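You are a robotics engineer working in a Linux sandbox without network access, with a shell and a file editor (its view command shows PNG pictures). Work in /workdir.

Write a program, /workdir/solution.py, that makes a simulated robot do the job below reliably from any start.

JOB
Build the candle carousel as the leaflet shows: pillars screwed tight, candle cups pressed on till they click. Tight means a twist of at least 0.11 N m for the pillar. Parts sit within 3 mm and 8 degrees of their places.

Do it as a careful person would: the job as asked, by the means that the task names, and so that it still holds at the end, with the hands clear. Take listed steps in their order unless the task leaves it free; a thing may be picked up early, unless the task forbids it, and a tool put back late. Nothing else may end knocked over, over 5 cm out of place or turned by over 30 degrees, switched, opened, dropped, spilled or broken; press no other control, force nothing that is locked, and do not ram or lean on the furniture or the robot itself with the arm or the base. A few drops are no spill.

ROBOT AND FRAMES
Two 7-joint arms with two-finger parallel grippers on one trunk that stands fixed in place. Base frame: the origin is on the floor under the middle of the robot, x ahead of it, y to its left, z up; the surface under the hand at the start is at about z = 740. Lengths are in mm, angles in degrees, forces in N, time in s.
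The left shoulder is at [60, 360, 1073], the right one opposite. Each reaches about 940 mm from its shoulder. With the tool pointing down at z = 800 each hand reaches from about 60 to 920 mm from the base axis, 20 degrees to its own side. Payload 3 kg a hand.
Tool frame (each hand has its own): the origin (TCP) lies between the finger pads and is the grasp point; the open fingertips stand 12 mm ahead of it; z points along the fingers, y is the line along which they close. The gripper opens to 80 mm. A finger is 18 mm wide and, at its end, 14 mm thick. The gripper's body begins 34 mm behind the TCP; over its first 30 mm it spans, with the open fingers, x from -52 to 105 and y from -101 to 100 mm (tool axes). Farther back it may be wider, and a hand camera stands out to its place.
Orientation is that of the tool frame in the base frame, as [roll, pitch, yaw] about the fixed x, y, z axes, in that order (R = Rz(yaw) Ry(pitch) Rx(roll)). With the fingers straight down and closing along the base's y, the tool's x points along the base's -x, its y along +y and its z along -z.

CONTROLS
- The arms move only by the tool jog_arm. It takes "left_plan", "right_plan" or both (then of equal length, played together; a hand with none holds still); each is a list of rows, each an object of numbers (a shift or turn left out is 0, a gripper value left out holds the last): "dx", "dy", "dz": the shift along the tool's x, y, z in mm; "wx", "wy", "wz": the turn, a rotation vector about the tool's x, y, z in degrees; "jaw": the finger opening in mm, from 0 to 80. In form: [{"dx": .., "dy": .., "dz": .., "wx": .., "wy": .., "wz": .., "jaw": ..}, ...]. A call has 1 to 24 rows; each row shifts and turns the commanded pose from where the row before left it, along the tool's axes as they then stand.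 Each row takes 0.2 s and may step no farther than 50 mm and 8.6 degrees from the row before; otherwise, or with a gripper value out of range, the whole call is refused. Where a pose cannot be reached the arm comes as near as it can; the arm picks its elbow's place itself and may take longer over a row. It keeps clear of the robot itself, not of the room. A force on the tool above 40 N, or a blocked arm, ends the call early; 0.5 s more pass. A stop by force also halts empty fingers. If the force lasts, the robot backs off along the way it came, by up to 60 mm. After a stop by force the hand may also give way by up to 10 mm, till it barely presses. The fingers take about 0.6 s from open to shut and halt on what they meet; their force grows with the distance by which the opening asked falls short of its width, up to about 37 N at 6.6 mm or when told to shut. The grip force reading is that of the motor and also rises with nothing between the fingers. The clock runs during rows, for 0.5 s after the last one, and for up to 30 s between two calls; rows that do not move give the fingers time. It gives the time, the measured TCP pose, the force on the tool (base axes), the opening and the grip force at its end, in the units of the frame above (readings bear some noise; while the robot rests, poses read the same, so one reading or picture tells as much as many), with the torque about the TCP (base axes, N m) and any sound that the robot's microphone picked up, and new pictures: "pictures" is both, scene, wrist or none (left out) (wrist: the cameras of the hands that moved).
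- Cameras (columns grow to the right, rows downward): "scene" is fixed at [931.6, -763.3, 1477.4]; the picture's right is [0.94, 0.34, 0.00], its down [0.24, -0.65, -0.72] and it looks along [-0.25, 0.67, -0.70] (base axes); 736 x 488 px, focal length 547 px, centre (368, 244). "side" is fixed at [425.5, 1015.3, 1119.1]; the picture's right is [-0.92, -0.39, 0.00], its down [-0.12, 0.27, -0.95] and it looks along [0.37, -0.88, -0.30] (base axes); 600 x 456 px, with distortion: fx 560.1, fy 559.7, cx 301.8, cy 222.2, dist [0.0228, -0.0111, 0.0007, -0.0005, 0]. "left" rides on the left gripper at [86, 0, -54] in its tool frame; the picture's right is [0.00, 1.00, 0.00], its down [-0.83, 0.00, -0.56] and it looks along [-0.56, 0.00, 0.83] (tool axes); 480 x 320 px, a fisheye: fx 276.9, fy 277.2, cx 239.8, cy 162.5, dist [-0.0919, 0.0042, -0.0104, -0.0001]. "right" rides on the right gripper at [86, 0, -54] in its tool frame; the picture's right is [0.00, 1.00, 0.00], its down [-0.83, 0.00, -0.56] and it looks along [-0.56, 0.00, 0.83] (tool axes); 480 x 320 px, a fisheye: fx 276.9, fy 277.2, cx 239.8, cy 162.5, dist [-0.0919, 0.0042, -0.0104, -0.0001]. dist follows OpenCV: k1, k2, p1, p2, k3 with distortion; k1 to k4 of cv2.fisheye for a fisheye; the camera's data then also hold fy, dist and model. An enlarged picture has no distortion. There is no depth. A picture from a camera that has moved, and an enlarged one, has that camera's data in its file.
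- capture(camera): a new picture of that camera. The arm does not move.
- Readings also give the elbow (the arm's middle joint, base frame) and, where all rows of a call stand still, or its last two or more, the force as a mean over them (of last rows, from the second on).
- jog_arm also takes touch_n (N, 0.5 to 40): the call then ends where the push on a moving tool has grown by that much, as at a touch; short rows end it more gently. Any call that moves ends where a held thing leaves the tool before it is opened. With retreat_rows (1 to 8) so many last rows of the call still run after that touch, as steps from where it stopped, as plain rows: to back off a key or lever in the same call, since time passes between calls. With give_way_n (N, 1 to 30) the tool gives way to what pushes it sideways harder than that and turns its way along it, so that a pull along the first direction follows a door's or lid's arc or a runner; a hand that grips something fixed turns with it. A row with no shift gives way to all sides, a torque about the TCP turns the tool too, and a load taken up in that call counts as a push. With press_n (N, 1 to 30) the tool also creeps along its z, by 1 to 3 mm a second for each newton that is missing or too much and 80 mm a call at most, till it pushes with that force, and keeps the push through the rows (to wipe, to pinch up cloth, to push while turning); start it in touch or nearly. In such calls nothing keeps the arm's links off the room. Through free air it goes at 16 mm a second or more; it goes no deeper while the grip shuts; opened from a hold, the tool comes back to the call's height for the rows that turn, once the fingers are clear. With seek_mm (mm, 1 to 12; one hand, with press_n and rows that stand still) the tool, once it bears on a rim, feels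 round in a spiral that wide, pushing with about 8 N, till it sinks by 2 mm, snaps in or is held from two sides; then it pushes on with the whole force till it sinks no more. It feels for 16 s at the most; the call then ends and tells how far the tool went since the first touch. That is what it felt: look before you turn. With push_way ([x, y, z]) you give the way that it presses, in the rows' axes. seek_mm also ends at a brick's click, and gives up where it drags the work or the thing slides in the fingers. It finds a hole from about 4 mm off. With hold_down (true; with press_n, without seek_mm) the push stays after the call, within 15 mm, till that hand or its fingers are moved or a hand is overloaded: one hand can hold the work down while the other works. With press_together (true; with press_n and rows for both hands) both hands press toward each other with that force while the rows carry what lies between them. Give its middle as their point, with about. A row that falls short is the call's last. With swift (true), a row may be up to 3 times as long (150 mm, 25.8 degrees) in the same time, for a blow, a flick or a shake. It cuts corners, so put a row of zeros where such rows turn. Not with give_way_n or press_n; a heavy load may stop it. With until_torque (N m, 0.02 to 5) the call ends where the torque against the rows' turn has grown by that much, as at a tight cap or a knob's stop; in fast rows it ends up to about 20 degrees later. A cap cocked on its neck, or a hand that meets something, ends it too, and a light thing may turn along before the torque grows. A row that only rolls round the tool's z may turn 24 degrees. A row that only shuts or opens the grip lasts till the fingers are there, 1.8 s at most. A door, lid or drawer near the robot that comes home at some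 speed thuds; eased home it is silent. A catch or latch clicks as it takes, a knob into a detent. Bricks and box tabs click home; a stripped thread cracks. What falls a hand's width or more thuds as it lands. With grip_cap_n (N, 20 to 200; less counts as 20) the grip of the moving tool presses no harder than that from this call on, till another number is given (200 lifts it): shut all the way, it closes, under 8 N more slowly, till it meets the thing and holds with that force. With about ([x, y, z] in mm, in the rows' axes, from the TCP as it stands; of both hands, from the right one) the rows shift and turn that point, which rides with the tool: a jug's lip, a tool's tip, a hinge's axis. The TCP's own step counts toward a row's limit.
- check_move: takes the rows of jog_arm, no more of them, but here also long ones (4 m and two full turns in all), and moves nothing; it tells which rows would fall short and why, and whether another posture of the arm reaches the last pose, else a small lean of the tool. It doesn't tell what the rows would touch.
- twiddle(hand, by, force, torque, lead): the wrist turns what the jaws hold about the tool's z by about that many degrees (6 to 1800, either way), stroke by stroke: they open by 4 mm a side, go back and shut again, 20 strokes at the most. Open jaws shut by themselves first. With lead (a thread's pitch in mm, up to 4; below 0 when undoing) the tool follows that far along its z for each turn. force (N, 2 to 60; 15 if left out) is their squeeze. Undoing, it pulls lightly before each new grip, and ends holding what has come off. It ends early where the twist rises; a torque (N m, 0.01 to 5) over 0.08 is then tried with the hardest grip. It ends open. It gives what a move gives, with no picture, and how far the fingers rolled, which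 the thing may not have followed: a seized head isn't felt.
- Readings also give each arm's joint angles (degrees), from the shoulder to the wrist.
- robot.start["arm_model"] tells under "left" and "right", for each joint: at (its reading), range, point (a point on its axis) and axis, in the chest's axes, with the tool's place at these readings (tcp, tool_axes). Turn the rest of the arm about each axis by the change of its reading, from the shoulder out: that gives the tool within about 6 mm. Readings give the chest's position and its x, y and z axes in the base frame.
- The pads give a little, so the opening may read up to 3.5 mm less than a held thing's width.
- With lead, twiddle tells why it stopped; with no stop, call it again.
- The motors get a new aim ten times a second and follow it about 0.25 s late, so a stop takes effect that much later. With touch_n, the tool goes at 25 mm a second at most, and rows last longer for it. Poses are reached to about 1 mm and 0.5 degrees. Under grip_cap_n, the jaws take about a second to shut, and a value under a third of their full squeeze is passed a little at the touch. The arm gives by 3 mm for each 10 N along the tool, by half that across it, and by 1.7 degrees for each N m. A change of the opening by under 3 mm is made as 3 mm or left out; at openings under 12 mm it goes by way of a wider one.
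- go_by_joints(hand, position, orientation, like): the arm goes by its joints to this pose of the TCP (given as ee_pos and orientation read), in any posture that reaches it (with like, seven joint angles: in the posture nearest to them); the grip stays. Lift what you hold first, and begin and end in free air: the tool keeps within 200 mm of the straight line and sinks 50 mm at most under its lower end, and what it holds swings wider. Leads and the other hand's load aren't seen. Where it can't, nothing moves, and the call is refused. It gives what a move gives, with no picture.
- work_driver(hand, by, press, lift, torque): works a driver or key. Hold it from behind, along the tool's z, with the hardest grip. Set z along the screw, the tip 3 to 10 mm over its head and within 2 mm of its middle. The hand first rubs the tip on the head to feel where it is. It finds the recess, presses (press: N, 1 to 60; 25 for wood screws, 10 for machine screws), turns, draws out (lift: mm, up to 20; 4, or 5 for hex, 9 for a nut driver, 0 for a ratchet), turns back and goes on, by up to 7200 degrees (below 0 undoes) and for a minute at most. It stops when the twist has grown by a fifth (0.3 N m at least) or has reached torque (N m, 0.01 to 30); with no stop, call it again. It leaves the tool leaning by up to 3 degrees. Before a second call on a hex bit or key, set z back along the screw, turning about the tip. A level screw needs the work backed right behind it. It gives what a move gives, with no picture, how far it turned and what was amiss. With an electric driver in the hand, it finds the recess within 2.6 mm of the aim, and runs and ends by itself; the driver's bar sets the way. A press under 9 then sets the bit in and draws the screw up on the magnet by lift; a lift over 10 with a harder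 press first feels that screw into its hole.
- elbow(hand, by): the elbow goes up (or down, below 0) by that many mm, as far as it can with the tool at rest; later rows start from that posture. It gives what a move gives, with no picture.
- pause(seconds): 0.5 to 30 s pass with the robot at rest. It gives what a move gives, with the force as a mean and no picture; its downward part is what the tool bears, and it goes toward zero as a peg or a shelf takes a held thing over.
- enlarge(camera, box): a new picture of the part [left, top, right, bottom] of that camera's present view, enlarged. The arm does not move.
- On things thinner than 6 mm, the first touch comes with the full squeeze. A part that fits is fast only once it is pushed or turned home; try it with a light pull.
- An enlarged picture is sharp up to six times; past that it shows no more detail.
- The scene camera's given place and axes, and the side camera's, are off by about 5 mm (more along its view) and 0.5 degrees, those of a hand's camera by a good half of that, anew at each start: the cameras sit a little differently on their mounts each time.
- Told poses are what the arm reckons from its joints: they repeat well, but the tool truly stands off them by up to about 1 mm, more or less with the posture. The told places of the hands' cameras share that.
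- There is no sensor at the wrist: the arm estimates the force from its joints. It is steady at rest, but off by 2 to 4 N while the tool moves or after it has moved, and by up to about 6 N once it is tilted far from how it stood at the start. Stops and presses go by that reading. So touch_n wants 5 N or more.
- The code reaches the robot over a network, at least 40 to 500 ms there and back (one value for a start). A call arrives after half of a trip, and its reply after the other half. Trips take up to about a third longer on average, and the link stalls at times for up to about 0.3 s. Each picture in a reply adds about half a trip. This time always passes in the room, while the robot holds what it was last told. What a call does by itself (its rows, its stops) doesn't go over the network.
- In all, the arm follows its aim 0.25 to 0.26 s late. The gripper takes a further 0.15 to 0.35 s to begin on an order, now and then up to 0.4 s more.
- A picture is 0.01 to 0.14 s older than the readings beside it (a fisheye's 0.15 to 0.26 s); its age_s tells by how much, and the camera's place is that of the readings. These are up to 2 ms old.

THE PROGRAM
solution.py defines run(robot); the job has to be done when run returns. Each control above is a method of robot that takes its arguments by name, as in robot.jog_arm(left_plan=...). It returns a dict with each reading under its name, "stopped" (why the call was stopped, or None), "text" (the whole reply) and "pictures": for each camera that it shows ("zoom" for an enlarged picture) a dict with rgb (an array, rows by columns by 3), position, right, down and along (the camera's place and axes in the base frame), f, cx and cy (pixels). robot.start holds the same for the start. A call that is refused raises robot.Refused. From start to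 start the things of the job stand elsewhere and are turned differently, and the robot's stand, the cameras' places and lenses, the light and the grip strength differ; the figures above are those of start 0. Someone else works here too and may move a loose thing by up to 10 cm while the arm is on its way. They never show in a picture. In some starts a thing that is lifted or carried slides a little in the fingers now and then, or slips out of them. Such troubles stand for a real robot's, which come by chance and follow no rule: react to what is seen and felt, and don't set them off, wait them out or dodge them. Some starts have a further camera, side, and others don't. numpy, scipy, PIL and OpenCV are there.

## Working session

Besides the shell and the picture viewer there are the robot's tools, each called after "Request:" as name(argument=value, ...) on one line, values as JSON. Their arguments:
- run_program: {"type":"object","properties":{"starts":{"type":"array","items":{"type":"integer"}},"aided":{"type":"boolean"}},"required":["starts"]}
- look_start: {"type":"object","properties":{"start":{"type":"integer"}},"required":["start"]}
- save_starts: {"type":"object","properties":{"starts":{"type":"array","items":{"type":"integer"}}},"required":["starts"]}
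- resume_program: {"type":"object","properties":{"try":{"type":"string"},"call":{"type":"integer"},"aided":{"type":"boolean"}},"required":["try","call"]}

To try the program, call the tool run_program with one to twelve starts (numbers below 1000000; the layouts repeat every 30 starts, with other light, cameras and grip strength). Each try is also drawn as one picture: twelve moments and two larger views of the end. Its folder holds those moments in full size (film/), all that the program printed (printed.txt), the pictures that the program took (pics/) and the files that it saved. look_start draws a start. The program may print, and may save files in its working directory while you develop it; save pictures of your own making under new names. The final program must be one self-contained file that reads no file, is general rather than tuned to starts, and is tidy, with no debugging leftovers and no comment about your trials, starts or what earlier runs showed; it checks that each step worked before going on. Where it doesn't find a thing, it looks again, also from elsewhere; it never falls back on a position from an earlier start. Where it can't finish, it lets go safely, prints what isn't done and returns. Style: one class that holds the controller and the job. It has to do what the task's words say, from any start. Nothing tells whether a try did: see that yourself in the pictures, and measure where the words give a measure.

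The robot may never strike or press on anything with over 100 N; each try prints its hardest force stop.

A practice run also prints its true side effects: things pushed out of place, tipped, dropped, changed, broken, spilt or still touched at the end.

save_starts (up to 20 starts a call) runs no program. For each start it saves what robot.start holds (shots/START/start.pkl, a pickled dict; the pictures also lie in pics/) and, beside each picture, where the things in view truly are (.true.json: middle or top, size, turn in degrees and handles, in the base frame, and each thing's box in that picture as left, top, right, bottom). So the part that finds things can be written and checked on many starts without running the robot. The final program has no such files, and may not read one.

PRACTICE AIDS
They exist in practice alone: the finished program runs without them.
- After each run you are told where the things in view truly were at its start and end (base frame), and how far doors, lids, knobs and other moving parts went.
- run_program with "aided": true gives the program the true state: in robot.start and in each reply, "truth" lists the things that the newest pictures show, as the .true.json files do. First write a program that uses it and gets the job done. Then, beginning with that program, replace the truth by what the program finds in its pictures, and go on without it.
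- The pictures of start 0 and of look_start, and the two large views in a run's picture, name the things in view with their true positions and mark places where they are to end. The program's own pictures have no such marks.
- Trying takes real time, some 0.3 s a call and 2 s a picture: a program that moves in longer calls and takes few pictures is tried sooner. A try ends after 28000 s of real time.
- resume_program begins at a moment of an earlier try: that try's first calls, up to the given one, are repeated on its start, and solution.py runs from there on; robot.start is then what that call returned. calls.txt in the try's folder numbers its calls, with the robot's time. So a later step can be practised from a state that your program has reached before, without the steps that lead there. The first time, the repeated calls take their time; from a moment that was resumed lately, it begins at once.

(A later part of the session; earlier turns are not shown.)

```bash
cd /workdir && cat src/0_head.py src/1_vision.py
```

```text
"""Builds the candle carousel in the order of its leaflet.

Lengths are in mm, angles in degrees, poses are 4 x 4 matrices in the base frame.
Every part is a set of convex solids with its origin under the middle of its foot.
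The same solids serve to find a part by its colours, to measure it by its edges
and to keep the hands clear of it.
"""
from contextlib import suppress
from functools import lru_cache
from itertools import count, product
from types import SimpleNamespace

import cv2
import numpy as np
from scipy.ndimage import maximum_filter1d
from scipy.spatial import ConvexHull
from scipy.spatial.transform import Rotation


def shift(x=0.0, y=0.0, z=0.0):
    pose = np.eye(4)
    pose[:3, 3] = x, y, z
    return pose


def turn(x=0.0, y=0.0, z=0.0):
    pose = np.eye(4)
    pose[:3, :3] = Rotation.from_rotvec([x, y, z], degrees=True).as_matrix()
    return pose


def polar(radius, angle, z=0.0):
    return shift(radius * np.cos(np.radians(angle)), radius * np.sin(np.radians(angle)), z)


def pointing(azimuth, tilt=0.0):
    """A hand whose camera is on the side of the azimuth, with its fingers tilted toward that side."""
    return turn(z=azimuth) @ turn(y=-tilt) @ turn(x=180)


def carry(pose, points):
    return np.asarray(points) @ pose[:3, :3].T + pose[:3, 3]


def heading(pose):
    return np.degrees(np.arctan2(pose[1, 0], pose[0, 0]))


def lean(pose):
    return np.degrees(np.arccos(np.clip(pose[2, 2], -1, 1)))


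def wrap(angle, period=360):
    return (angle + period / 2) % period - period / 2


def lathe(*profile, at=np.eye(4)):
    """Corners of a round solid from (radius, height) pairs."""
    angles = np.linspace(0, 2 * np.pi, 64 if profile[0][0] > 30 else 24, endpoint=False)
    grow = 1 + (np.pi / len(angles)) ** 2 / 6
    return carry(at, [(grow * r * np.cos(a), grow * r * np.sin(a), z) for r, z in profile for a in angles])


def mouth(radius, z, at=np.eye(4)):
    """The rim of a hole, as a thin disc."""
    return lathe((radius, z - 0.3), (radius, z), at=at)


def prism(half_width, *side):
    """Corners of a solid from its (x, z) side view."""
    return np.array([(x, y, z) for x, z in side for y in (-half_width, half_width)], float)


def box(xs, ys, zs):
    return np.array(list(product(xs, ys, zs)), float)


STUDS = [polar(70, a, 20) for a in (0, 180)]
PEGS = [polar(88, a, 20) for a in (45, 135, 315, 225)]
RINGS = {'tree': polar(34, 150, 6), 'house': polar(34, 30, 6), 'dog': polar(34, 270, 6)}
HOLDERS = [shift(x, 0, 8) for x in (-112, -70, -28, 14)]
SPIKES = [shift(x, 0, 8) for x in (62, 112)]
FOOT = ('pale', lathe((11, 0), (11, 8)))
BLADE = carry(shift(z=15) @ turn(x=31), [(x, s * y, z) for x, y in ((14, 4.5), (78, 17), (85, 9))
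                                         for s in (-1, 1) for z in (-1, 1)])
SOLIDS = {
    'base': [('brown', lathe((110, 0), (110, 17), (107, 20))), ('brass', lathe((12, 20), (12, 24))),
             ('steel', lathe((4, 24), (4, 40), (2, 43)))]
            + [('steel', lathe((3, 0), (3, 12), at=p)) for p in STUDS]
            + [('brass', lathe((3, 0), (3, 6.2), (2, 7.4), at=p)) for p in PEGS],
    'pillar': [('pale', lathe((11, 0), (11, 15), (7.5, 20))),
               ('pale', lathe((7.5, 20), (9.5, 30), (9.5, 105), (7, 113))),
               ('pale', lathe((7, 113), (11, 119), (11, 125))), ('pale', lathe((4, 125), (4, 140), (2, 143)))],
    'platter': [('white', lathe((50, 0), (50, 6))), ('pale', lathe((9, 6), (9, 31), (4, 38))),
                ('brass', lathe((4, 38), (4, 170)))]
               + [('white', s) for p in RINGS.values() for s in (lathe((15, 0), (15, 6), at=p), mouth(13.4, 6, p))],
    'ring': [('white', lathe((15, 0), (15, 6))), ('white', mouth(13.4, 6))],
    'tree': [FOOT, ('green', lathe((12, 11), (7, 23.5))), ('green', lathe((11, 23.5), (6, 36))),
             ('green', lathe((9, 36), (0.7, 52)))],
    'house': [FOOT, ('red', prism(9, (-10, 8), (10, 8), (10, 31), (0, 41.3), (-10, 31))),
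              ('white', prism(10.6, (-12.8, 30), (-11.5, 28.7), (0, 41), (0, 43))),
              ('white', prism(10.6, (12.8, 30), (11.5, 28.7), (0, 41), (0, 43))),
              ('black', prism(9.3, (-5, 8.5), (5, 8.5), (5, 20), (0, 24), (-5, 20)))],
    'dog': [FOOT, ('brown', prism(7, (-10, 8), (9, 8), (8, 33.5), (-1.5, 33.5), (-11, 16))),
            ('brown', prism(7, (-2, 34), (9, 33.5), (15, 37), (15, 41.5), (8.4, 47), (-2, 47))),
            ('red', box((-2, 9), (-7.4, 7.4), (30.5, 33.5))), ('black', box((-1.7, 4), (-8.2, 8.2), (34.4, 46.2)))],
    'cup': [('brass', lathe((11, 0), (11, 7.3))), ('brass', lathe((11, 7.3), (15, 9.4), (15, 11.4))),
            ('brass', lathe((10.5, 11.4), (10.5, 28))), ('brass', mouth(8.2, 28))],
    'candle': [('red', lathe((6.5, 0), (6.5, 69), (2, 75))), ('white', lathe((0.6, 75), (0.6, 82)))],
    'beam': [('brown', box((-85, 85), (-11, 11), (0, 12))), ('brown', mouth(5.25, 12))]
            + [('brown', mouth(4.75, 12, shift(x))) for x in (-70, 70)],
    'fan': [('pale', lathe((15, 0), (15, 25), (8, 29))), ('red', lathe((8, 29), (8, 47), (5, 50)))]
           + [('pale', carry(turn(z=a), BLADE)) for a in range(0, 360, 45)],
    'rack': [('pale', box((-134, 134), (-24, 24), (0, 8)))] + [('pale', lathe((2.3, 0), (2.3, 12), at=p)) for p in SPIKES]
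            + [('pale', s) for p in HOLDERS for s in (lathe((12, 0), (12, 18), at=p), mouth(7.5, 18, p))],
    'leaflet': [('white', prism(212, (0, 0), (148, 260), (149, 259), (1, 0))), ('white', box((2, 190), (-212, 212), (0, 1)))],
    'pad': [('black', np.r_[box((-8.8, 8.8), (0, 9.5), (-5.5, 9.7)), box((-6, 6), (0, 9.5), (12,))])],
    'finger': [('steel', box((-8.8, 8.8), (9.8, 14), (-5.5, 12))),
               ('steel', np.r_[box((-8.5, 8.5), (7.6, 14), (-5.6,)), box((-11, 11), (14, 26), (-23, -36))])],
    'palm': [('white', np.r_[box((-21, 21), (-100, 100), (-34,)), box((-32, 32), (-100, 100), (-100, -75))])],
    'wrist': [('black', box((-52, -30), (-15, 15), (-85, -43))),
              ('black', carry(shift(93, 0, -66) @ turn(y=-34), box((-14, 14), (-14, 14), (-14, 14)))),
              ('black', prism(10, (28, -101), (28, -84), (82, -63), (88, -82))),
              ('white', lathe((46, -195), (46, -100))), ('black', box((-30, 30), (-104, 104), (-145, -85)))],
}
# Each colour is a stretch in (log red/green, log blue/green, log brightness) against the table's, and its scatter.
COLOURS = {
    'table': ((0, 0, 0.15), (0, -0.03, -0.7), (0.06, 0.08, 0.3)),
    'white': ((0.23, 0.15, 0.8), (0.23, 0.12, 0.1), (0.06, 0.07, 0.3)),
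    'pale': ((0.32, -0.03, 0.5), (0.45, -0.35, -0.2), (0.05, 0.08, 0.3)),
    'brown': ((0.45, 0.05, 0.05), (0.8, -0.55, -1.0), (0.08, 0.1, 0.4)),
    'brass': ((0.35, -0.6, 0), (0.75, -2.2, -1.5), (0.15, 0.18, 0.8)),
    'green': ((-0.3, -0.35, -0.6), (-0.62, -0.58, -0.9), (0.1, 0.15, 0.6)),
    'red': ((1.05, -0.1, -0.4), (1.7, -0.1, -1.0), (0.13, 0.25, 0.6)),
}
OTHER, HIDDEN = len(COLOURS), len(COLOURS) + 1
KINDS = ('leaflet', 'base', 'platter', 'fan', 'rack', 'beam', 'cup', 'cup', 'cup', 'cup', 'tree', 'house', 'dog')
# The turns at which a part is looked for, and the turn after which its outline repeats.
TURNS = dict(leaflet=range(-42, 43, 6), fan=range(0, 45, 5), rack=range(0, 360, 5), beam=range(0, 180, 6),
             house=(0, 60, 120), dog=range(0, 360, 60))
PERIODS = dict(base=180, platter=120, fan=45, house=180, dog=360)
# The ways to hold each part: (height, azimuth, tilt, offset toward the azimuth). The rough ones only serve to set
# it down somewhere handier. SAME_AFTER gives the turn that makes no difference to a part that isn't round.
SQUARE = [(25, a, t, 0) for t in (0, -15, -30, -36, 15, 30) for a in range(0, 360, 90)]
GRASPS = {
    'base': [(38, 0, t, 0) for t in (0, -10, -20, -30)],
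    'pillar': [(117, 0, t, 0) for t in (0, -10, -20)],
    'platter': [(148, 0, 0, 0)] + [(152, 0, t, 0) for t in (-10, -20)],
    'tree': [(24, 0, t, 0) for t in (0, -15, -30, -36)],
    'house': [way for way in SQUARE if way[1] < 180],
    'dog': SQUARE,
    'cup': [(24.5, 0, 0, 0)] + [(26.5, 0, t, 0) for t in (-10, -20, -30, 15, 30)],
    'candle': [(55, 0, t, 0) for t in (0, -10)] + [(58, 0, t, 0) for t in (-20, -30, 15, 30)],
    'beam': [(14, 0, 0, x) for x in (-36, 36)],
    'fan': [(43, 0, 0, 0)] + [(44.5, 0, t, 0) for t in (-10, -20)],
}
STRETCHED = [(25, 0, t, 0) for t in (20, 33, 43)] + [(26, 0, 43, -6)]
ASKEW = [(h, a, t, x) for h, _, t, x in [(25, 0, 0, 0), *STRETCHED] for a in range(0, 360, 15)]
ROUGH = dict(tree=STRETCHED, cup=[(27.5, 0, 43, x) for x in (0, -5)], dog=ASKEW,
             house=[way for way in ASKEW if way[1] < 180],
             fan=[(45, 0, -32, 2), (45, 0, 33, -2), (46, 0, 43, -4)], candle=[(62, 0, -42, 2)],
             pillar=[(121, 0, -35, 0)], platter=[(158, 0, -35, 0)], beam=[(15.5, 0, t, 0) for t in (0, 20, 35)])
SAME_AFTER = dict(beam=180, house=180, dog=360)
# Where along its axis a part that has fallen over is taken.
WAISTS = dict(pillar=118, candle=58, tree=23, house=23, dog=23, cup=19, platter=100)
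# How deep each part goes into or over its seat, how high it may stop and still have entered, and how wide it is held.
DEPTHS = dict(pillar=12, platter=19, tree=6, house=6, dog=6, cup=8, candle=18, beam=49, fan=18)
ENTERED = dict(pillar=7, platter=6, tree=3, house=3, dog=3, cup=5, candle=6, beam=4, fan=6)
WIDTHS = dict(base=8, pillar=22, platter=8, tree=24, house=26, dog=22, cup=24, candle=13, beam=22, fan=16)
# Shifts, toward the hand's camera and across, for one try after another at a seat.
PECKS = ((0, 0), (-1.3, 0), (1.3, 0), (-2.6, 0), (0, 1.2), (0, -1.2), (2.6, 0))
TIGHT = 0.115
HANDS = dict(left=1, right=-1)
NOWHERE = shift(x=-1000)
MARGINS = (1.5, 3, 4.5, 7.5, 12)
CELL, CORNER, EXTENT = 1.5, np.array([390.0, -825.0]), (1100, 580)


@lru_cache(None)
def shape(kind):
    """Faces and edges of a part's solids, points along the edges, and coloured points within."""
    planes, firsts, edges, sides, dots, inner = [], [], [], [], [], []
    hulls = [ConvexHull(corners) for _, corners in SOLIDS[kind]]
    random = np.random.default_rng(0)
    for (colour, corners), hull in zip(SOLIDS[kind], hulls):
        first_edge = len(edges)
        firsts.append(sum(map(len, planes)))
        planes.append(np.unique(hull.equations.round(4), axis=0))
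        for face, others in enumerate(hull.neighbors):
            for k, other in enumerate(others):
                if other > face and hull.equations[face, :3] @ hull.equations[other, :3] < 0.9999:
                    edges.append(corners[np.delete(hull.simplices[face], k)])
                    sides.append(hull.equations[[face, other]])
        dots.append(np.concatenate([np.linspace(a, b, 2 + int(np.linalg.norm(b - a) / 4)) for a, b in edges[first_edge:]]))
        if colour in COLOURS:
            number = int(150 * hull.area / sum(h.area for h in hulls))
            mixed = random.beta(0.5, 0.5, (number, 1))
            points = mixed * random.choice(dots[-1], number) + (1 - mixed) * random.choice(dots[-1], number)
            inner += [(colour, p) for p in 0.85 * points + 0.15 * corners.mean(0)]
    corners, sides = np.concatenate([c for _, c in SOLIDS[kind]]), np.array(sides)
    middle = (corners.min(0) + corners.max(0)) / 2
    if kind in ('house', 'dog', 'tree', 'cup'):
        inner += [('table', p) for p in lathe((28, 0), (32, 0))]
    return SimpleNamespace(planes=np.concatenate(planes), firsts=firsts, edges=np.array(edges), sides=sides,
                           sharp=(sides[:, 0, :3] * sides[:, 1, :3]).sum(1) < 0.88, corners=corners,
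                           dots=dots, inner=inner,
                           middle=middle, radius=np.linalg.norm(corners - middle, axis=1).max())


@lru_cache(None)
def skin(kind):
    """Points about 5 mm apart all over a part's surface."""
    points = list(shape(kind).dots)
    for _, corners in SOLIDS[kind]:
        planes = ConvexHull(corners).equations
        grid = box(*(np.arange(low, high, 5) for low, high in zip(corners.min(0), corners.max(0))))
        gaps = grid @ planes[:, :3].T + planes[:, 3]
        points.append((grid - planes[gaps.argmax(1), :3] * gaps.max(1)[:, None])[abs(gaps.max(1) + 2.5) < 2.6])
    points = np.concatenate(points)
    return points[np.unique((points / 4).round(), axis=0, return_index=True)[1]]


def resting(kind, attitude):
    """The pose in which a part, turned like this, rests on z = 0 with its middle over the origin."""
    form = shape(kind)
    return shift(*-carry(attitude, form.middle)[:2], -carry(attitude, form.corners)[:, 2].min()) @ attitude


def fallen_poses(kind):
    """The ways in which a part comes to rest when it has fallen over, each in all its turns."""
    centre = np.mean([point for colour, point in shape(kind).inner if colour != 'table'], 0)
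    for face in range(0, 360, 90 if kind in SAME_AFTER else 360):
        lying = min((resting(kind, turn(y=slant) @ turn(z=face)) for slant in range(84, 108)),
                    key=lambda pose: carry(pose, centre)[2])
        yield [turn(z=angle) @ lying for angle in range(0, 360, 6 if shape(kind).radius > 35 else 15)]
    if kind == 'cup':
        yield [resting(kind, turn(y=180))]


def new_part(kind, pose, holder=None, serials=count()):
    """A thing in the room. Its holder is the part that it stands in or on, if that isn't the table."""
    return SimpleNamespace(serial=next(serials), kind=kind, pose=pose, holder=holder, fast=False, doubtful=False)


class Carousel:
    """The controller and the job. A step that goes wrong raises RuntimeError, and is tried again after a new look."""

    def __init__(self, robot):
        self.robot, self.reading = robot, dict(robot.start)
        self.arms, self.chest = robot.start['arm_model'], shift(*robot.start['chest position'])
        self.lenses = {hand: robot.start['pictures'][hand] for hand in HANDS}
        self.aims = {hand: self.tool(hand) for hand in HANDS}
        self.mounts = {hand: np.linalg.inv(self.tool(hand)) @ self.camera_pose(self.lenses[hand]) for hand in HANDS}
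        self.corrections = {hand: np.eye(4) for hand in HANDS}
        self.greens, self.surveys = {}, 0
        self.table, self.inland, self.site = 740, None, None
        self.active, self.held, self.grasp, self.origin = None, None, None, None
        self.opened, self.bare_tint = 80, 0.0
        self.parts = [new_part(kind, NOWHERE) for kind in KINDS]
        rack = self.the('rack')
        self.parts += [new_part(kind, rack.pose @ slot, rack)
                       for kind, slots in (('pillar', SPIKES), ('candle', HOLDERS)) for slot in slots]

    def the(self, kind):
        return next(item for item in self.parts if item.kind == kind)

    def stack(self, item):
        """The part and all that stands on it."""
        return [item] + [upper for other in self.parts if other.holder is item for upper in self.stack(other)]

    def besides(self, *items):
        return [item for item in self.parts if item not in items]

    def put_at(self, item, pose):
        change = pose @ np.linalg.inv(item.pose)
< truncated lines 276-302 >
...ocal)])
            rgb = self.sample(rgb, self.fisheye(picture, rays) - 0.5)
        smooth = cv2.GaussianBlur(rgb, (0, 0), 0.9)
        light = cv2.GaussianBlur(rgb.mean(2), (0, 0), 6)[..., None] + 25
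        gx = cv2.Sobel(smooth, cv2.CV_32F, 1, 0, scale=1 / 8) / light
        gy = cv2.Sobel(smooth, cv2.CV_32F, 0, 1, scale=1 / 8) / light
        tensor = np.dstack([(gx * gx - gy * gy).sum(2), 2 * (gx * gy).sum(2)])
        return SimpleNamespace(
            camera=self.camera_pose(picture) @ correction, focal=focal, centre=centre, screens=list(screens),
            rgb=rgb, slopes=(gx, gy), grain=tensor / (np.linalg.norm(tensor, axis=2, keepdims=True) + 0.05 ** 2))

    @staticmethod
    def project(view, points):
        local = (points - view.camera[:3, 3]) @ view.camera[:3, :3]
        return view.centre + view.focal * local[..., :2] / np.maximum(local[..., 2:], 1)

    @staticmethod
    def in_frame(view, pixels, margin=3):
        return ((pixels > margin) & (pixels < np.array(view.rgb.shape[1::-1]) - 1 - margin)).all(-1)

    @staticmethod
    def sample(image, pixels):
        pixels = np.asarray(pixels, np.float32)
        return cv2.remap(image, pixels[..., 0], pixels[..., 1], cv2.INTER_LINEAR)

    @staticmethod
    def in_sight(view, points, screens):
        """Which points the camera sees past the given parts."""
        seen = np.ones(len(points), bool)
        eye = view.camera[:3, 3]
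        rays = points - eye
        for screen in screens:
            form, inverse = shape(screen.kind), np.linalg.inv(screen.pose)
            middle = carry(screen.pose, form.middle) - eye
            nearest = rays * np.clip(rays @ middle / (rays * rays).sum(1), 0, 1)[:, None]
            near = np.flatnonzero(seen & (np.linalg.norm(nearest - middle, axis=1) < form.radius))
            if len(near):
                start = (form.planes[:, :3] @ carry(inverse, eye) + form.planes[:, 3] + 0.12).astype(np.float32)
                end = (carry(inverse, points[near]) @ form.planes[:, :3].T + form.planes[:, 3] + 0.12).astype(np.float32)
                cut = start / np.where(np.abs(start - end) < 1e-6, 1e-6, start - end)
                enter = np.where(start > 0, np.where(end > 0, 2, cut), 0)
                leave = np.where((start <= 0) & (end > 0), cut, 1)
                seen[near] = (np.maximum.reduceat(enter, form.firsts, 1)
                              >= np.minimum.reduceat(leave, form.firsts, 1)).all(1)
        return seen

    def outline(self, view, parts, screens):
        """Points a few pixels apart on the parts' visible edges, with the edges' normals in the picture."""
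        edges = []
        for item in parts:
            form = shape(item.kind)
            eye = carry(np.linalg.inv(item.pose), view.camera[:3, 3])
            facing = (form.sides[..., :3] @ eye + form.sides[..., 3] > 0).sum(1)
            edges.append(carry(item.pose, form.edges[(facing == 1) | (facing == 2) & form.sharp]))
        edges = np.concatenate(edges)
        ends = self.project(view, edges)
        along = ends[:, 1] - ends[:, 0]
        lengths = np.minimum(np.linalg.norm(along, axis=1), 1500) + 1e-6
        reach = np.cumsum(lengths)
        marks = np.arange(1, reach[-1], np.clip(reach[-1] / 500, 2, 5))
        k = np.searchsorted(reach, marks)
        points = edges[k, 1] + (edges[k, 0] - edges[k, 1]) * ((reach[k] - marks) / lengths[k])[:, None]
        normals = along[k, ::-1] * (1, -1) / (np.linalg.norm(along[k], axis=1, keepdims=True) + 1e-9)
        keep = np.flatnonzero(self.in_frame(view, self.project(view, points)))
        keep = keep[self.in_sight(view, points[keep], [*parts, *screens, *view.screens])]
        return points[keep], normals[keep]

    def traces(self, views, parts, screens, frame, spread, focus):
        """For each view the outline's pixels and normals, and how the pixels follow each freedom."""
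        result = []
        for view in views:
            points, normals = self.outline(view, parts, screens)
            if focus:
                wanted = focus(carry(np.linalg.inv(parts[0].pose), points))
                points, normals = points[wanted], normals[wanted]
            if len(points) > 8:
                pixels = self.project(view, points)
                nudged = [carry(self.displacement(frame, step), points) for step in np.diag(spread) * 0.01]
                follow = np.stack([(self.project(view, p) - pixels) * 100 for p in nudged], -1)
                result.append((view, pixels, normals, follow))
        return result

    @staticmethod
    def displacement(frame, step):
        return frame @ shift(*step[:3]) @ turn(*step[3:]) @ np.linalg.inv(frame)

    def search_edges(self, traces, tries):
        """The step, in units of the spread, that lays the outlines best on the pictures' edges."""
        random = np.random.default_rng(0)
        sweep = max(np.sqrt((follow ** 2).sum((1, 2)).mean()) for *_, follow in traces)
        best, width = np.zeros((1, 6)), 1.0
        while True:
            steps = best[random.integers(len(best), size=tries)] + random.uniform(-width, width, (tries, 6))
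            steps[:len(best)] = best
            scores = np.zeros(tries)
            for view, pixels, normals, follow in traces:
                few = slice(None, None, 1 + len(pixels) // 300)
                grain = cv2.GaussianBlur(view.grain, (0, 0), max(0.8, sweep * width / 14))
                found = self.sample(grain, pixels[few] + np.einsum('nij,sj->sni', follow[few], steps, optimize=True))
                doubled = np.column_stack([normals[:, 0] ** 2 - normals[:, 1] ** 2, 2 * normals.prod(1)])
                scores += found.reshape(tries, -1) @ doubled[few].ravel().astype(np.float32) * few.step
            best = steps[np.argsort(-scores)[:12]]
            if sweep * width < 12:
                return best[0]
            width, tries = width / 3, max(tries // 2, 200)

    def nearest_edges(self, view, pixels, normals, width):
        """How far along its normal each pixel lies from an edge of the picture, and how clear that edge is."""
        offsets = np.arange(-3 * width - 1, 3 * width + 1.1, 0.5)
        line = pixels[:, None] + offsets[:, None] * normals[:, None]
        gx, gy = (self.sample(slope, line) for slope in view.slopes)
        nx, ny = normals.T[..., None, None]
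        across, along = (np.linalg.norm(g, axis=2) for g in (gx * nx + gy * ny, gx * ny - gy * nx))
        before, here, after = across[:, :-2], across[:, 1:-1], across[:, 2:]
        clear = np.maximum(here - 1.5 * along[:, 1:-1], 0) * ((here >= before) & (here > after))
        clear = clear ** 2 / (clear ** 2 + 0.03 ** 2)
        k = (np.arange(len(pixels)), np.argmax(clear * np.exp(-0.5 * (offsets[1:-1] / width / 1.5) ** 2), 1))
        peak = 0.25 * (after[k] - before[k]) / np.maximum(2 * here[k] - before[k] - after[k], 1e-6)
        return offsets[1:-1][k[1]] + np.clip(peak, -0.5, 0.5), clear[k]

    def fit(self, parts, views, spread, screens, frame, tries=1500, focus=None):
        """Moves the parts as one till their outline lies on the pictures' edges.

        The spread gives the shifts and turns, in the frame's axes, by which they may be off. The focus tells which
        points, in the first part's frame, count. Returns the share of the outline that found an edge.
        """
        spread, origins = np.array(spread, float), [item.pose for item in parts]
        step, support = np.zeros(6), 0.0
        for widths in ((), (3, 2.5, 2), (1.5, 1.2, 1.2)):
            traces = self.traces(views, parts, screens, frame, spread, focus)
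            if not traces:
                return 0.0
            change = self.search_edges(traces, tries) if tries and not widths else np.zeros(6)
            for width in widths:
                matrix, vector, found = 4 * np.eye(6), -4 * (step + change), []
                for view, pixels, normals, follow in traces:
                    gaps, clear = self.nearest_edges(view, pixels + follow @ change, normals, width)
                    found.append(clear / (1 + (gaps / width) ** 2) ** 2)
                    rows = np.einsum('ni,nij->nj', normals, follow)
                    matrix += 0.3 * (rows.T * found[-1]) @ rows
                    vector += 0.3 * (rows.T * found[-1]) @ gaps
                change += np.linalg.solve(matrix, vector)
                support = np.concatenate(found).mean()
            step += change * (spread > 0)
            for item, origin in zip(parts, origins):
                item.pose = self.displacement(frame, step * spread) @ origin
        return support

    @staticmethod
    def hand_parts(tool, opening):
        """The two pads, the two fingers and the palm."""
        sides = [tool @ turn(z=a) @ shift(y=opening / 2) for a in (0, 180)]
        return [new_part(kind, side) for kind in ('pad', 'finger') for side in sides] + [new_part('palm', tool)]

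    # ------------------------------------------------------------------ finding by colours

    @staticmethod
    def table_colour(view):
        red, green, blue = np.moveaxis(view.rgb, 2, 0)
        return np.median(view.rgb[(green > 1.04 * red) & (green > 1.08 * blue)], 0)

    def silhouette(self, view, parts, grow=0):
        """The pixels that the parts cover."""
        mask = np.zeros(view.rgb.shape[:2], np.uint8)
        for item in parts:
            for dots in shape(item.kind).dots:
                points = carry(item.pose, dots)
                points = points[(points - view.camera[:3, 3]) @ view.camera[:3, 2] > 10]
                if len(points):
                    cv2.fillConvexPoly(mask, cv2.convexHull(self.project(view, points).round().astype(np.int32)), 1)
        return cv2.dilate(mask, np.ones((2 * grow + 1,) * 2, np.uint8)) > 0

    def label(self, view, green):
        """Gives each pixel of the view its colour's number."""
        logs = np.log(cv2.GaussianBlur(view.rgb, (0, 0), 0.7) + 4) - np.log(green + 4)
        tint = np.dstack([logs[..., 0] - logs[..., 1], logs[..., 2] - logs[..., 1], logs.mean(2)])
        gaps = []
        for first, last, scatter in COLOURS.values():
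            offset, stretch = (tint - first) / scatter, np.subtract(last, first) / scatter
            along = np.clip(offset @ stretch / (stretch @ stretch), 0, 1)
            gaps.append(np.linalg.norm(offset - along[..., None] * stretch, axis=2))
        view.labels = np.argmin([*gaps, np.full_like(gaps[0], 3.2)], 0).astype(np.uint8)
        view.labels[self.silhouette(view, view.screens, 3) | (view.rgb.max(2) < 4)] = HIDDEN
        return view

    @staticmethod
    def merits(kind, colour):
        """What a pixel of each colour counts where this colour of the part is expected."""
        names = list(COLOURS)
        merit = np.full(HIDDEN + 1, -0.3, np.float32)
        merit[[names.index(c) for c, _ in SOLIDS[kind] if c in names]] = 0.4
        merit[[0, names.index(colour), HIDDEN]] = -1, 1, 0
        return np.float32([0.1] + [-1] * OTHER + [0]) if colour == 'table' else merit

    def likeness(self, item, views, screens):
        """How well the pictures bear the part's colours where it is thought to be: -1 to 1, and 0 if unseen."""
        colours, points = zip(*shape(item.kind).inner)
        points = carry(item.pose, points)
        merits = np.array([self.merits(item.kind, colour) for colour in colours])
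        total, number = 0.0, 0.25 * len(points)
        for view in views:
            pixels = self.project(view, points)
            seen = self.in_frame(view, pixels) & self.in_sight(view, points, screens) & (np.array(colours) != 'table')
            found = view.labels[tuple(pixels[seen].round().astype(int).T[::-1])]
            total += merits[seen][np.arange(len(found)), found].sum()
            number += (found != HIDDEN).sum()
        return total / number

    @staticmethod
    def plan_view(view, labels, z):
        """A view's labels laid on the plane at height z, on every second cell of the table's map."""
        cells = np.array([[0, 2 * CELL, CORNER[0]], [2 * CELL, 0, CORNER[1]], [0, 0, z]])
        cells[:, 2] -= view.camera[:3, 3]
        lens = np.array([[view.focal, 0, view.centre[0]], [0, view.focal, view.centre[1]], [0, 0, 1]])
        return cv2.warpPerspective(labels, lens @ view.camera[:3, :3].T @ cells, (EXTENT[0] // 2, EXTENT[1] // 2),
                                   flags=cv2.WARP_INVERSE_MAP | cv2.INTER_NEAREST, borderValue=HIDDEN)

    def find_table(self, views):
        """Maps how far each spot lies within the table's edge, and hides what the views show beyond it."""
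        green = np.any([self.plan_view(view, view.labels, self.table) == 0 for view in views], 0)
        green = cv2.morphologyEx(np.uint8(green), cv2.MORPH_OPEN, np.ones((9, 9), np.uint8))
        top = np.zeros_like(green)
        cv2.fillConvexPoly(top, cv2.convexHull(cv2.findNonZero(green)), 1)
        self.inland = cv2.distanceTransform(top, cv2.DIST_L2, 5) * 2 * CELL
        cells = np.argwhere(self.inland > 8)
        points = np.c_[CORNER + 2 * CELL * cells, np.full(len(cells), self.table)]
        for view in views:
            mask = np.zeros_like(view.labels)
            cv2.fillConvexPoly(mask, cv2.convexHull(self.project(view, points).astype(np.int32)), 1)
            view.labels[mask == 0] = HIDDEN

    def search(self, stack, poses, views, known):
        """Slides a stack in each of these poses over the free table; returns the pose in which its colours fit best."""
        marks = [(item.kind, colour, carry(np.linalg.inv(stack[0].pose) @ item.pose, point))
                 for item in stack for colour, point in shape(item.kind).inner][::1 + len(stack) // 2]
        labels = [np.where(self.silhouette(view, known, 2), HIDDEN, view.labels) for view in views]

        @lru_cache(None)
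        def evidence(kind, colour, level):
            merit = np.resize(np.int16(self.merits(kind, colour) * 10), 256)
            table = np.dstack([merit, np.int16(merit != 0) * 10])
            layers = sum(cv2.LUT(cv2.merge([self.plan_view(view, seen, level)] * 2), table)
                         for view, seen in zip(views, labels))
            return np.pad(layers, ((100, 100), (100, 100), (0, 0)))

        best, (rows, columns) = (-1, None), self.inland.shape
        for pose in poses:
            sums = np.zeros((rows, columns, 2), np.int16)
            for kind, colour, point in marks:
                x, y, z = carry(pose, point)
                i, j = 100 + round(x / 2 / CELL), 100 + round(y / 2 / CELL)
                sums += evidence(kind, colour, 4 * round(z / 4))[i:i + rows, j:j + columns]
            scores = sums[..., 0] / (sums[..., 1] + np.float32(6 * len(marks))) * (self.inland > 14)
            scores = cv2.GaussianBlur(scores, (0, 0), 0.8)
            if scores.max() > best[0]:
                spot = CORNER + 2 * CELL * np.array(np.unravel_index(scores.argmax(), scores.shape))
                best = scores.max(), shift(*spot) @ pose
        return best[1]
```

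```bash
cd /workdir && sed -n 236,250p src/0_head.py; sed -n 1,26p src/1_vision.py; echo ......; sed -n 262,320p src/1_vision.py; cat src/2_motion.py
```

```text
    if kind == 'cup':
        yield [resting(kind, turn(y=180))]


def new_part(kind, pose, holder=None, serials=count()):
    """A thing in the room. Its holder is the part that it stands in or on, if that isn't the table."""
    return SimpleNamespace(serial=next(serials), kind=kind, pose=pose, holder=holder, fast=False, doubtful=False)


class Carousel:
    """The controller and the job. A step that goes wrong raises RuntimeError, and is tried again after a new look."""

    def __init__(self, robot):
        self.robot, self.reading = robot, dict(robot.start)
        self.arms, self.chest = robot.start['arm_model'], shift(*robot.start['chest position'])
        self.lenses = {hand: robot.start['pictures'][hand] for hand in HANDS}
        self.aims = {hand: self.tool(hand) for hand in HANDS}
        self.mounts = {hand: np.linalg.inv(self.tool(hand)) @ self.camera_pose(self.lenses[hand]) for hand in HANDS}
        self.corrections = {hand: np.eye(4) for hand in HANDS}
        self.greens, self.surveys = {}, 0
        self.table, self.inland, self.site = 740, None, None
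        self.active, self.held, self.grasp, self.origin = None, None, None, None
        self.opened, self.bare_tint = 80, 0.0
        self.parts = [new_part(kind, NOWHERE) for kind in KINDS]
        rack = self.the('rack')
        self.parts += [new_part(kind, rack.pose @ slot, rack)
                       for kind, slots in (('pillar', SPIKES), ('candle', HOLDERS)) for slot in slots]

    def the(self, kind):
        return next(item for item in self.parts if item.kind == kind)

    def stack(self, item):
        """The part and all that stands on it."""
        return [item] + [upper for other in self.parts if other.holder is item for upper in self.stack(other)]

......
            total += merits[seen][np.arange(len(found)), found].sum()
            number += (found != HIDDEN).sum()
        return total / number

    @staticmethod
    def plan_view(view, labels, z):
        """A view's labels laid on the plane at height z, on every second cell of the table's map."""
        cells = np.array([[0, 2 * CELL, CORNER[0]], [2 * CELL, 0, CORNER[1]], [0, 0, z]])
        cells[:, 2] -= view.camera[:3, 3]
        lens = np.array([[view.focal, 0, view.centre[0]], [0, view.focal, view.centre[1]], [0, 0, 1]])
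        return cv2.warpPerspective(labels, lens @ view.camera[:3, :3].T @ cells, (EXTENT[0] // 2, EXTENT[1] // 2),
                                   flags=cv2.WARP_INVERSE_MAP | cv2.INTER_NEAREST, borderValue=HIDDEN)

    def find_table(self, views):
        """Maps how far each spot lies within the table's edge, and hides what the views show beyond it."""
        green = np.any([self.plan_view(view, view.labels, self.table) == 0 for view in views], 0)
        green = cv2.morphologyEx(np.uint8(green), cv2.MORPH_OPEN, np.ones((9, 9), np.uint8))
        top = np.zeros_like(green)
        cv2.fillConvexPoly(top, cv2.convexHull(cv2.findNonZero(green)), 1)
        self.inland = cv2.distanceTransform(top, cv2.DIST_L2, 5) * 2 * CELL
        cells = np.argwhere(self.inland > 8)
        points = np.c_[CORNER + 2 * CELL * cells, np.full(len(cells), self.table)]
        for view in views:
            mask = np.zeros_like(view.labels)
            cv2.fillConvexPoly(mask, cv2.convexHull(self.project(view, points).astype(np.int32)), 1)
            view.labels[mask == 0] = HIDDEN

    def search(self, stack, poses, views, known):
        """Slides a stack in each of these poses over the free table; returns the pose in which its colours fit best."""
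        marks = [(item.kind, colour, carry(np.linalg.inv(stack[0].pose) @ item.pose, point))
                 for item in stack for colour, point in shape(item.kind).inner][::1 + len(stack) // 2]
        labels = [np.where(self.silhouette(view, known, 2), HIDDEN, view.labels) for view in views]

        @lru_cache(None)
        def evidence(kind, colour, level):
            merit = np.resize(np.int16(self.merits(kind, colour) * 10), 256)
            table = np.dstack([merit, np.int16(merit != 0) * 10])
            layers = sum(cv2.LUT(cv2.merge([self.plan_view(view, seen, level)] * 2), table)
                         for view, seen in zip(views, labels))
            return np.pad(layers, ((100, 100), (100, 100), (0, 0)))

        best, (rows, columns) = (-1, None), self.inland.shape
        for pose in poses:
            sums = np.zeros((rows, columns, 2), np.int16)
            for kind, colour, point in marks:
                x, y, z = carry(pose, point)
                i, j = 100 + round(x / 2 / CELL), 100 + round(y / 2 / CELL)
                sums += evidence(kind, colour, 4 * round(z / 4))[i:i + rows, j:j + columns]
            scores = sums[..., 0] / (sums[..., 1] + np.float32(6 * len(marks))) * (self.inland > 14)
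            scores = cv2.GaussianBlur(scores, (0, 0), 0.8)
            if scores.max() > best[0]:
                spot = CORNER + 2 * CELL * np.array(np.unravel_index(scores.argmax(), scores.shape))
                best = scores.max(), shift(*spot) @ pose
        return best[1]

    # ------------------------------------------------------------------ reach and room

    def chain(self, hand, joints):
        """The tool's poses at these joint angles, and a point and the axis of each joint."""
        model = self.arms[hand]
        frames, points, axes = np.tile(self.chest, (len(joints), 1, 1)), [], []
        for angles, point, axis in zip((joints - model['at']).T, np.array(model['point']), np.array(model['axis'])):
            points.append(frames[:, :3, :3] @ point + frames[:, :3, 3])
            axes.append(frames[:, :3, :3] @ axis)
            step = np.tile(np.eye(4), (len(joints), 1, 1))
            step[:, :3, :3] = Rotation.from_rotvec(np.outer(angles, axis), degrees=True).as_matrix()
            step[:, :3, 3] = point - step[:, :3, :3] @ point
            frames = frames @ step
        home = shift(*model['tcp'])
        home[:3, :3] = np.transpose(model['tool_axes'])
        return frames @ home, np.stack(points, 1), np.stack(axes, 1)

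    def postures(self, hand, tools):
        """Joint angles with the elbow up for these tool poses, and how many degrees they keep from a limit."""
        joints, free = np.tile([0.0, 25, 0, 90, 0, 65, 0], (len(tools), 1)), [0, 1, 3, 4, 5]
        for _ in range(14):
            reached, points, axes = self.chain(hand, joints)
            error = np.c_[(tools - reached)[:, :3, 3], 200 * (tools - reached)[:, :3, 2]]
            slopes = np.concatenate([np.cross(axes, reached[:, None, :3, 3] - points),
                                     np.cross(axes, 200 * reached[:, None, :3, 2])], 2)[:, free]
            step = np.linalg.solve(slopes @ slopes.transpose(0, 2, 1) + 100 * np.eye(5), slopes @ error[..., None])[..., 0]
            joints[:, free] += np.degrees(step) / np.maximum(1, abs(step).max(1, keepdims=True) / 0.4)
        sine = (np.cross(reached[:, :3, 0], tools[:, :3, 0]) * axes[:, 6]).sum(1)
        roll = np.degrees(np.arctan2(sine, (reached[:, :3, 0] * tools[:, :3, 0]).sum(1)))
        low, high = np.array(self.arms[hand]['range']).T
        middle = (low[6] + high[6]) / 2
        joints[:, 6] = middle + wrap(roll - middle)
        low[3:6], high[4] = (28, -100, 0), 100
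        spare = np.minimum(joints - low, high - joints).min(1)
        return joints, np.where(np.linalg.norm(error, axis=1) < 2, spare, -90)

    def relief(self, parts, margins=MARGINS):
        """Maps of the heights above which the parts are cleared by each of the margins, and by the forearm."""
        slices = []
        for item in parts:
            for dots in shape(item.kind).dots:
                points = carry(item.pose, dots)
                cells = ((points[:, :2] - CORNER) / CELL).round().astype(np.int32)[:, ::-1]
                top = points[:, 2].max()
                slices += [(z, cv2.convexHull(cells[points[:, 2] > z - 8]))
                           for z in np.arange(top, points[:, 2].min(), -4)]
        heights = np.zeros(EXTENT[::-1], np.int16)
        for z, corners in sorted(slices, key=lambda piece: piece[0]):
            cv2.fillConvexPoly(heights, corners, round(z))
        maps, kernels = [], [cv2.getStructuringElement(form, (3, 3)) for form in (cv2.MORPH_RECT, cv2.MORPH_CROSS)]
        for step in range(1, 37):
            heights = cv2.dilate(heights, kernels[step % 5 not in (1, 4)])
            if step * CELL in (*margins, 54):
                maps.append(np.maximum(heights + round(0.8 * step * CELL), round(self.table + 0.1 * step * CELL)))
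        return maps

    @staticmethod
    def rise(maps, points):
        """How far each set of points (sets, xyz, points) must rise to be above each map."""
        rows, columns = (np.clip((points[:, k] - np.float32(CORNER[k])) / CELL + 0.5, 0, EXTENT[1 - k] - 1).astype(np.int32)
                         for k in (0, 1))
        cells = rows * EXTENT[0] + columns
        return np.array([(heights.take(cells) - points[:, 2]).max(1) for heights in maps])

    def lifts_needed(self, hand, tools, joints, body, maps):
        """For each margin, how far each tool pose must rise for the arm and the given points of the hand to be clear."""
        _, points, axes = self.chain(hand, joints)
        elbow, wrist = points[:, 3], points[:, 5] - (0, 0, 12)
        links = [wrist + (elbow - wrist) * share + axes[:, 5] * side for share in (0, 0.15, 0.3) for side in (-70, 0, 70)]
        points = np.float32(tools[:, :3]) @ np.float32(np.c_[body, np.ones(len(body))].T)
        return np.maximum(self.rise(maps[-1:], np.stack(links, 2)), self.rise(maps[:-1], points))

    def hand_body(self, opening):
        pieces = [carry(item.pose, skin(item.kind)) for item in self.hand_parts(np.eye(4), opening)]
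        return np.concatenate([*pieces, skin('wrist')])

    def ease(self, hand, tools, opening, maps):
        """How comfortably the hand comes down to each pose: by its clearance and reach, and 0 where it can't."""
        flat = tools.reshape(-1, 4, 4)
        joints, spare = self.postures(hand, np.concatenate([flat, shift(z=110) @ flat]))
        joints, spare = joints[:len(flat)], spare.reshape(2, -1).min(0)
        result, near = np.zeros(len(flat)), (spare > 3) & (flat[:, 2, 2] < -0.48)
        if near.any():
            clear = self.lifts_needed(hand, flat[near], joints[near], self.hand_body(opening), maps) < 0
            result[near] = np.minimum(np.array((0, *MARGINS))[clear.sum(0)], spare[near] / 2.5)
            result[near] *= 1 - abs(joints[near, 6] + 45) / 2000
        return result.reshape(tools.shape[:-2])

    @staticmethod
    @lru_cache(None)
    def grasps(kind):
        """Tool poses in the part's frame: a row for each way to hold it, a column for each like turn of it."""
        return np.array([[turn(z=angle) @ polar(offset, azimuth, z) @ pointing(azimuth, tilt)
                          for angle in range(0, 360, SAME_AFTER.get(kind, 15))]
                         for z, azimuth, tilt, offset in GRASPS[kind] + ROUGH.get(kind, [])])
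```

```bash
cd /workdir && cat src/3_move.py
```

```text
    # ------------------------------------------------------------------ moving

    def tool(self, hand):
        pose = shift(*self.reading[hand + '_ee_pos'])
        pose[:3, :3] = Rotation.from_euler('xyz', self.reading[hand + '_orientation'], degrees=True).as_matrix()
        return pose

    def jog(self, hand, rows, **options):
        """Plays rows, and returns why they were stopped, or None."""
        for first in range(0, len(rows), 24):
            self.reading.update(self.robot.jog_arm(**{hand + '_plan': rows[first:first + 24]}, **options))
            if self.reading['stopped']:
                break
        off = np.linalg.inv(self.aims[hand]) @ self.tool(hand)
        if self.reading['stopped'] or 'press_n' in options or np.linalg.norm(off[:3, 3]) > 4:
            self.aims[hand] = self.tool(hand)
        if self.held and hand == self.active:
            self.put_at(self.held, self.tool(hand) @ np.linalg.inv(self.grasp))
        return self.reading['stopped']

    def move(self, hand, poses, pace=45, **options):
        """Goes straight from pose to pose, by `pace` mm a row at most."""
        rows = []
        for pose in poses:
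            change = np.linalg.inv(self.aims[hand]) @ pose
            way, spin = change[:3, 3], Rotation.from_matrix(change[:3, :3]).as_rotvec(degrees=True)
            number = int(max(np.linalg.norm(way) / pace, np.linalg.norm(spin) / 8)) + 1
            for k in range(number):
                step = np.r_[way @ turn(*spin * k / number)[:3, :3], spin] / number
                rows.append(dict(zip(('dx', 'dy', 'dz', 'wx', 'wy', 'wz'), step.tolist())))
            self.aims[hand] = pose
        return self.jog(hand, rows, **options)

    def glide(self, hand, poses, pace=45, **options):
        """A move through free air, which ends at rest on its last pose."""
        for way in (poses, poses[-1:], poses[-1:]):
            if self.move(hand, [*way, poses[-1], poses[-1]], pace, **options):
                raise RuntimeError(f'the {hand} hand was stopped on its way: {self.reading["stopped"]}')
            if np.linalg.norm((self.tool(hand) - poses[-1])[:3, 3]) < 2:
                return
            self.aims[hand] = self.tool(hand)
        raise RuntimeError(f'the {hand} hand does not reach its goal')

    def jaws(self, hand, opening, **options):
        self.jog(hand, [{'jaw': opening}], **options)
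        return self.reading[hand + '_opening']

    def headroom(self, hand, tools, joints, margin):
        """How far each tool pose must rise for the hand and its load to clear all else."""
        body, load = self.hand_body(self.reading[hand + '_opening']), []
        if self.held and hand == self.active:
            load = self.stack(self.held)
            body = np.concatenate([body, *(carry(np.linalg.inv(self.tool(hand)) @ item.pose, skin(item.kind)) for item in load)])
        return self.lifts_needed(hand, tools, joints, body, self.relief(self.besides(*load), [margin]))[0]

    def travel(self, hand, goal, least=0.0):
        """Goes over everything to the lowest clear pose that lies at least so high above the goal."""
        ends = self.postures(hand, goal[None])[0]
        goal = shift(z=max(least, self.headroom(hand, goal[None], ends, 7.5)[0])) @ goal
        now, end = np.array(self.reading[hand + '_joint angles']), self.postures(hand, goal[None])[0][0]
        joints = np.linspace(now, end, 4 + 3 * int((abs(end - now) / (3, 3, 5, 4, 6, 6, 6.5)).max()))
        path = self.chain(hand, joints)[0]
        path[0], path[-1] = self.aims[hand], goal
        heights = maximum_filter1d(path[:, 2, 3] + np.maximum(self.headroom(hand, path, joints, 12) + 8, 0), 11)
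        path[:, 2, 3] = np.minimum(np.maximum.accumulate(heights), np.maximum.accumulate(heights[::-1])[::-1])
        self.glide(hand, [path[0], *path[::3], path[-1], goal])

    def lookout(self, hand, straight_down):
        """Where a hand looks over the table from. Each survey looks from other places than the one before."""
        side = HANDS[hand] * (330, 240, 420)[self.surveys % 3]
        return shift(720, side, 1050) @ pointing(0, 34) if straight_down else shift(620, side, 1100) @ pointing(180)

    def park(self, hand):
        self.travel(hand, shift(450, 540 * HANDS[hand], 1080) @ pointing(90 * HANDS[hand]))

    def use(self, hand):
        """Gives one hand the table to itself."""
        for other in HANDS:
            if other != hand and self.active in (None, other):
                self.park(other)
        self.active = hand

    def press(self, hand, force, rows, **options):
        """Presses straight down while the rows run."""
        down = (-self.tool(hand)[2, :3]).tolist()
        return self.jog(hand, rows, press_n=force, push_way=down, **options)

    # ------------------------------------------------------------------ looking

    def view_from(self, hand, picture):
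        fingers = self.hand_parts(self.tool(hand), self.reading[hand + '_opening'])
        return self.make_view(picture, self.corrections[hand], fingers)

    def wide_view(self, hand):
        view = self.view_from(hand, self.robot.capture(camera=hand)['pictures'][hand])
        if hand not in self.greens:
            self.greens[hand] = self.table_colour(view)
        return self.label(view, self.greens[hand])

    def close_view(self, hand, points):
        """An enlarged picture round these points."""
        lens = self.lenses[hand]
        pixels = self.fisheye(lens, carry(np.linalg.inv(self.tool(hand) @ self.mounts[hand]), points))
        half = np.clip(np.ptp(pixels, axis=0).max() / 2 + 12, 40, 158)
        middle = np.clip((pixels.min(0) + pixels.max(0)) / 2, half, np.array(lens['rgb'].shape[1::-1]) - half)
        frame = [round(edge) for edge in (*(middle - half), *(middle + half))]
        return self.view_from(hand, self.robot.enlarge(camera=hand, box=frame)['pictures']['zoom'])

    def calibrate(self, hand):
        """Finds how the hand's camera truly sits, from where it sees the open pads."""
        self.jaws(hand, 80)
        views = [self.close_view(hand, carry(self.tool(hand), box((-4, 16), (side * 36, side * 56), (-12, 8))))
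                 for side in (-1, 1)]
        fingers, camera = views[0].screens, views[0].camera
        for view in views:
            view.screens = []
        before = fingers[0].pose
        if self.fit(fingers[:2], views, (6, 6, 11, 0, 0, 0.6), fingers[2:], camera) > 0.2:
            self.corrections[hand] = np.linalg.inv(camera) @ before @ np.linalg.inv(fingers[0].pose) @ camera

    def locate(self, item, views, spread, frame=None, starts=(np.eye(4),), focus=None):
        """Fits a part, with what is fast on it, from the best of these first steps. Returns the support and the pose."""
        body, options = [item] + [other for other in self.parts if other.holder is item and other.fast], []
        frame = shift(*carry(item.pose, shape(item.kind).middle)) if frame is None else frame
        for start in starts:
            trial = [new_part(other.kind, frame @ start @ np.linalg.inv(frame) @ other.pose) for other in body]
            support = self.fit(trial, views, spread, self.besides(*body), frame @ start, 1500 // len(starts) + 200, focus)
            options.append((support, trial[0].pose if support > 0.06 else item.pose))
        return max(options, key=lambda option: option[0])

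    def measure(self, item, *details, **options):
        """Locates a part and notes its pose. What stands on it goes along."""
        support, pose = self.locate(item, *details, **options)
        self.put_at(item, pose)
        return support

    def orient(self, item, views, within=180, off=6):
        """Finds where a part is and how it is turned, within so many mm and degrees of what is thought."""
        within = min(within, PERIODS[item.kind] // 2)
        if item.kind == 'base':
            support = self.measure(item, views, (off, off, 0, 0, 0, 0))
            self.put_at(item, self.spot_studs(item, views[0], within))
            return support
        self.measure(item, views, (off, off, 0, 0, 0, 10), starts=[turn(z=angle) for angle in range(-within, within + 1, 15)])
        return self.measure(item, views, (2, 2, 0, 0, 0, 8))

    def spot_studs(self, base, view, within):
        """The turn of the base that lays its studs and pegs on the spots that stand out most from the wood."""
        poses = [base.pose @ turn(z=angle) for angle in np.arange(-within, within, 0.5)]
        spots = np.array([carry(pose, [seat[:3, 3] + (0, 0, 4) for seat in STUDS + PEGS]) for pose in poses])
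        scale = view.focal / np.linalg.norm((view.camera - base.pose)[:3, 3])
        wood = np.log(cv2.medianBlur(np.uint8(view.rgb), 2 * int(9 * scale) + 1) + np.float32(8))
        odd = np.linalg.norm(cv2.GaussianBlur(np.log(view.rgb + 8), (0, 0), 0.7) - wood, axis=2)
        pixels = self.project(view, spots)
        odd = np.sqrt(self.sample(cv2.GaussianBlur(odd, (0, 0), 1.5 * scale), pixels))
        seen = self.in_frame(view, pixels)
        seen &= self.in_sight(view, spots.reshape(-1, 3), self.besides(base) + view.screens).reshape(seen.shape)
        return poses[np.argmax((odd - np.median(odd[seen])) * seen @ (1.5, 1.5, 1, 1, 1, 1))]

    def measure_spin(self, view):
        """Finds how the platter is turned on its pin."""
        platter = self.the('platter')
        support, pose = self.locate(platter, [view], (2, 2, 0, 0, 0, 10))
        self.put_at(platter, platter.pose @ turn(z=heading(pose) - heading(platter.pose)))
        return support

    def seen(self, item, views):
        return self.likeness(item, views, self.besides(item))

    def glance(self, hand):
        """A wide view, in which every part has to stand where it is thought to."""
        view = self.wide_view(hand)
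        for item in self.besides(self.held):
            if np.linalg.norm((item.pose - view.camera)[:3, 3]) < 400 and self.seen(item, [view]) < -0.25:
                item.doubtful = True
                raise RuntimeError(f'the {item.kind} is no longer where it was')
        return view

    def survey(self):
        """Looks over the table from four places, and finds whatever is not where it was."""
        views, self.surveys = [], self.surveys + (self.inland is not None)
        for straight_down, hand in product((False, True), sorted(HANDS, key=lambda hand: hand != self.active)):
            self.travel(hand, self.lookout(hand, straight_down))
            if hand not in self.greens:
                self.calibrate(hand)
            views.append(self.wide_view(hand))
        self.active = None
        self.find_table(views)
        for item in self.parts:
            item.doubtful |= not item.holder and self.seen(item, views) < 0.25
        for item in sorted(self.parts, key=lambda item: item.holder is not None):
            if not item.fast and (item.doubtful or item.holder and self.seen(item, views) < -0.05):
                self.find(item, views)
            elif not item.holder:
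                self.measure(item, views, (6, 6, 0, 0, 0, 4))
            item.doubtful = False

    def find(self, item, views):
        """Searches the table for a part. One that was seen before may also still be there, or have fallen over."""
        stack, before = self.stack(item), item.pose
        known = self.besides(*stack, *(upper for other in self.parts if other.doubtful for upper in self.stack(other)))
        families = [[turn(z=angle) for angle in TURNS.get(item.kind, range(0, 360, 6) if len(stack) > 1 else (0,))]]
        if self.surveys and item.kind in WAISTS and len(stack) == 1:
            families += fallen_poses(item.kind)
        options = []
        for pose in [before] + [self.search(stack, shift(z=self.table) @ poses, views, known) for poses in families]:
            self.put_at(item, pose)
            support = self.measure(item, views, (25, 25, 0, 0, 0, 5) if item.kind == 'leaflet' else (7, 7, 0, 0, 0, 7))
            options.append((self.seen(item, views) + support + 0.1 * (pose is before), item.pose, pose is before))
        score, pose, stayed = max(options, key=lambda option: option[0])
        self.put_at(item, before if score <= 0.4 or stayed and item.holder else pose)
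        if score <= 0.4:
            raise RuntimeError(f'the {item.kind} is not to be seen')
        item.holder = item.holder if stayed else None
        if item.kind in PERIODS and not item.holder and lean(pose) < 45:
            hand = 'left' if pose[1, 3] > 0 else 'right'
            self.orient(item, [self.close_view(hand, carry(pose, shape(item.kind).corners))], 180 if len(stack) == 1 else 18)
```

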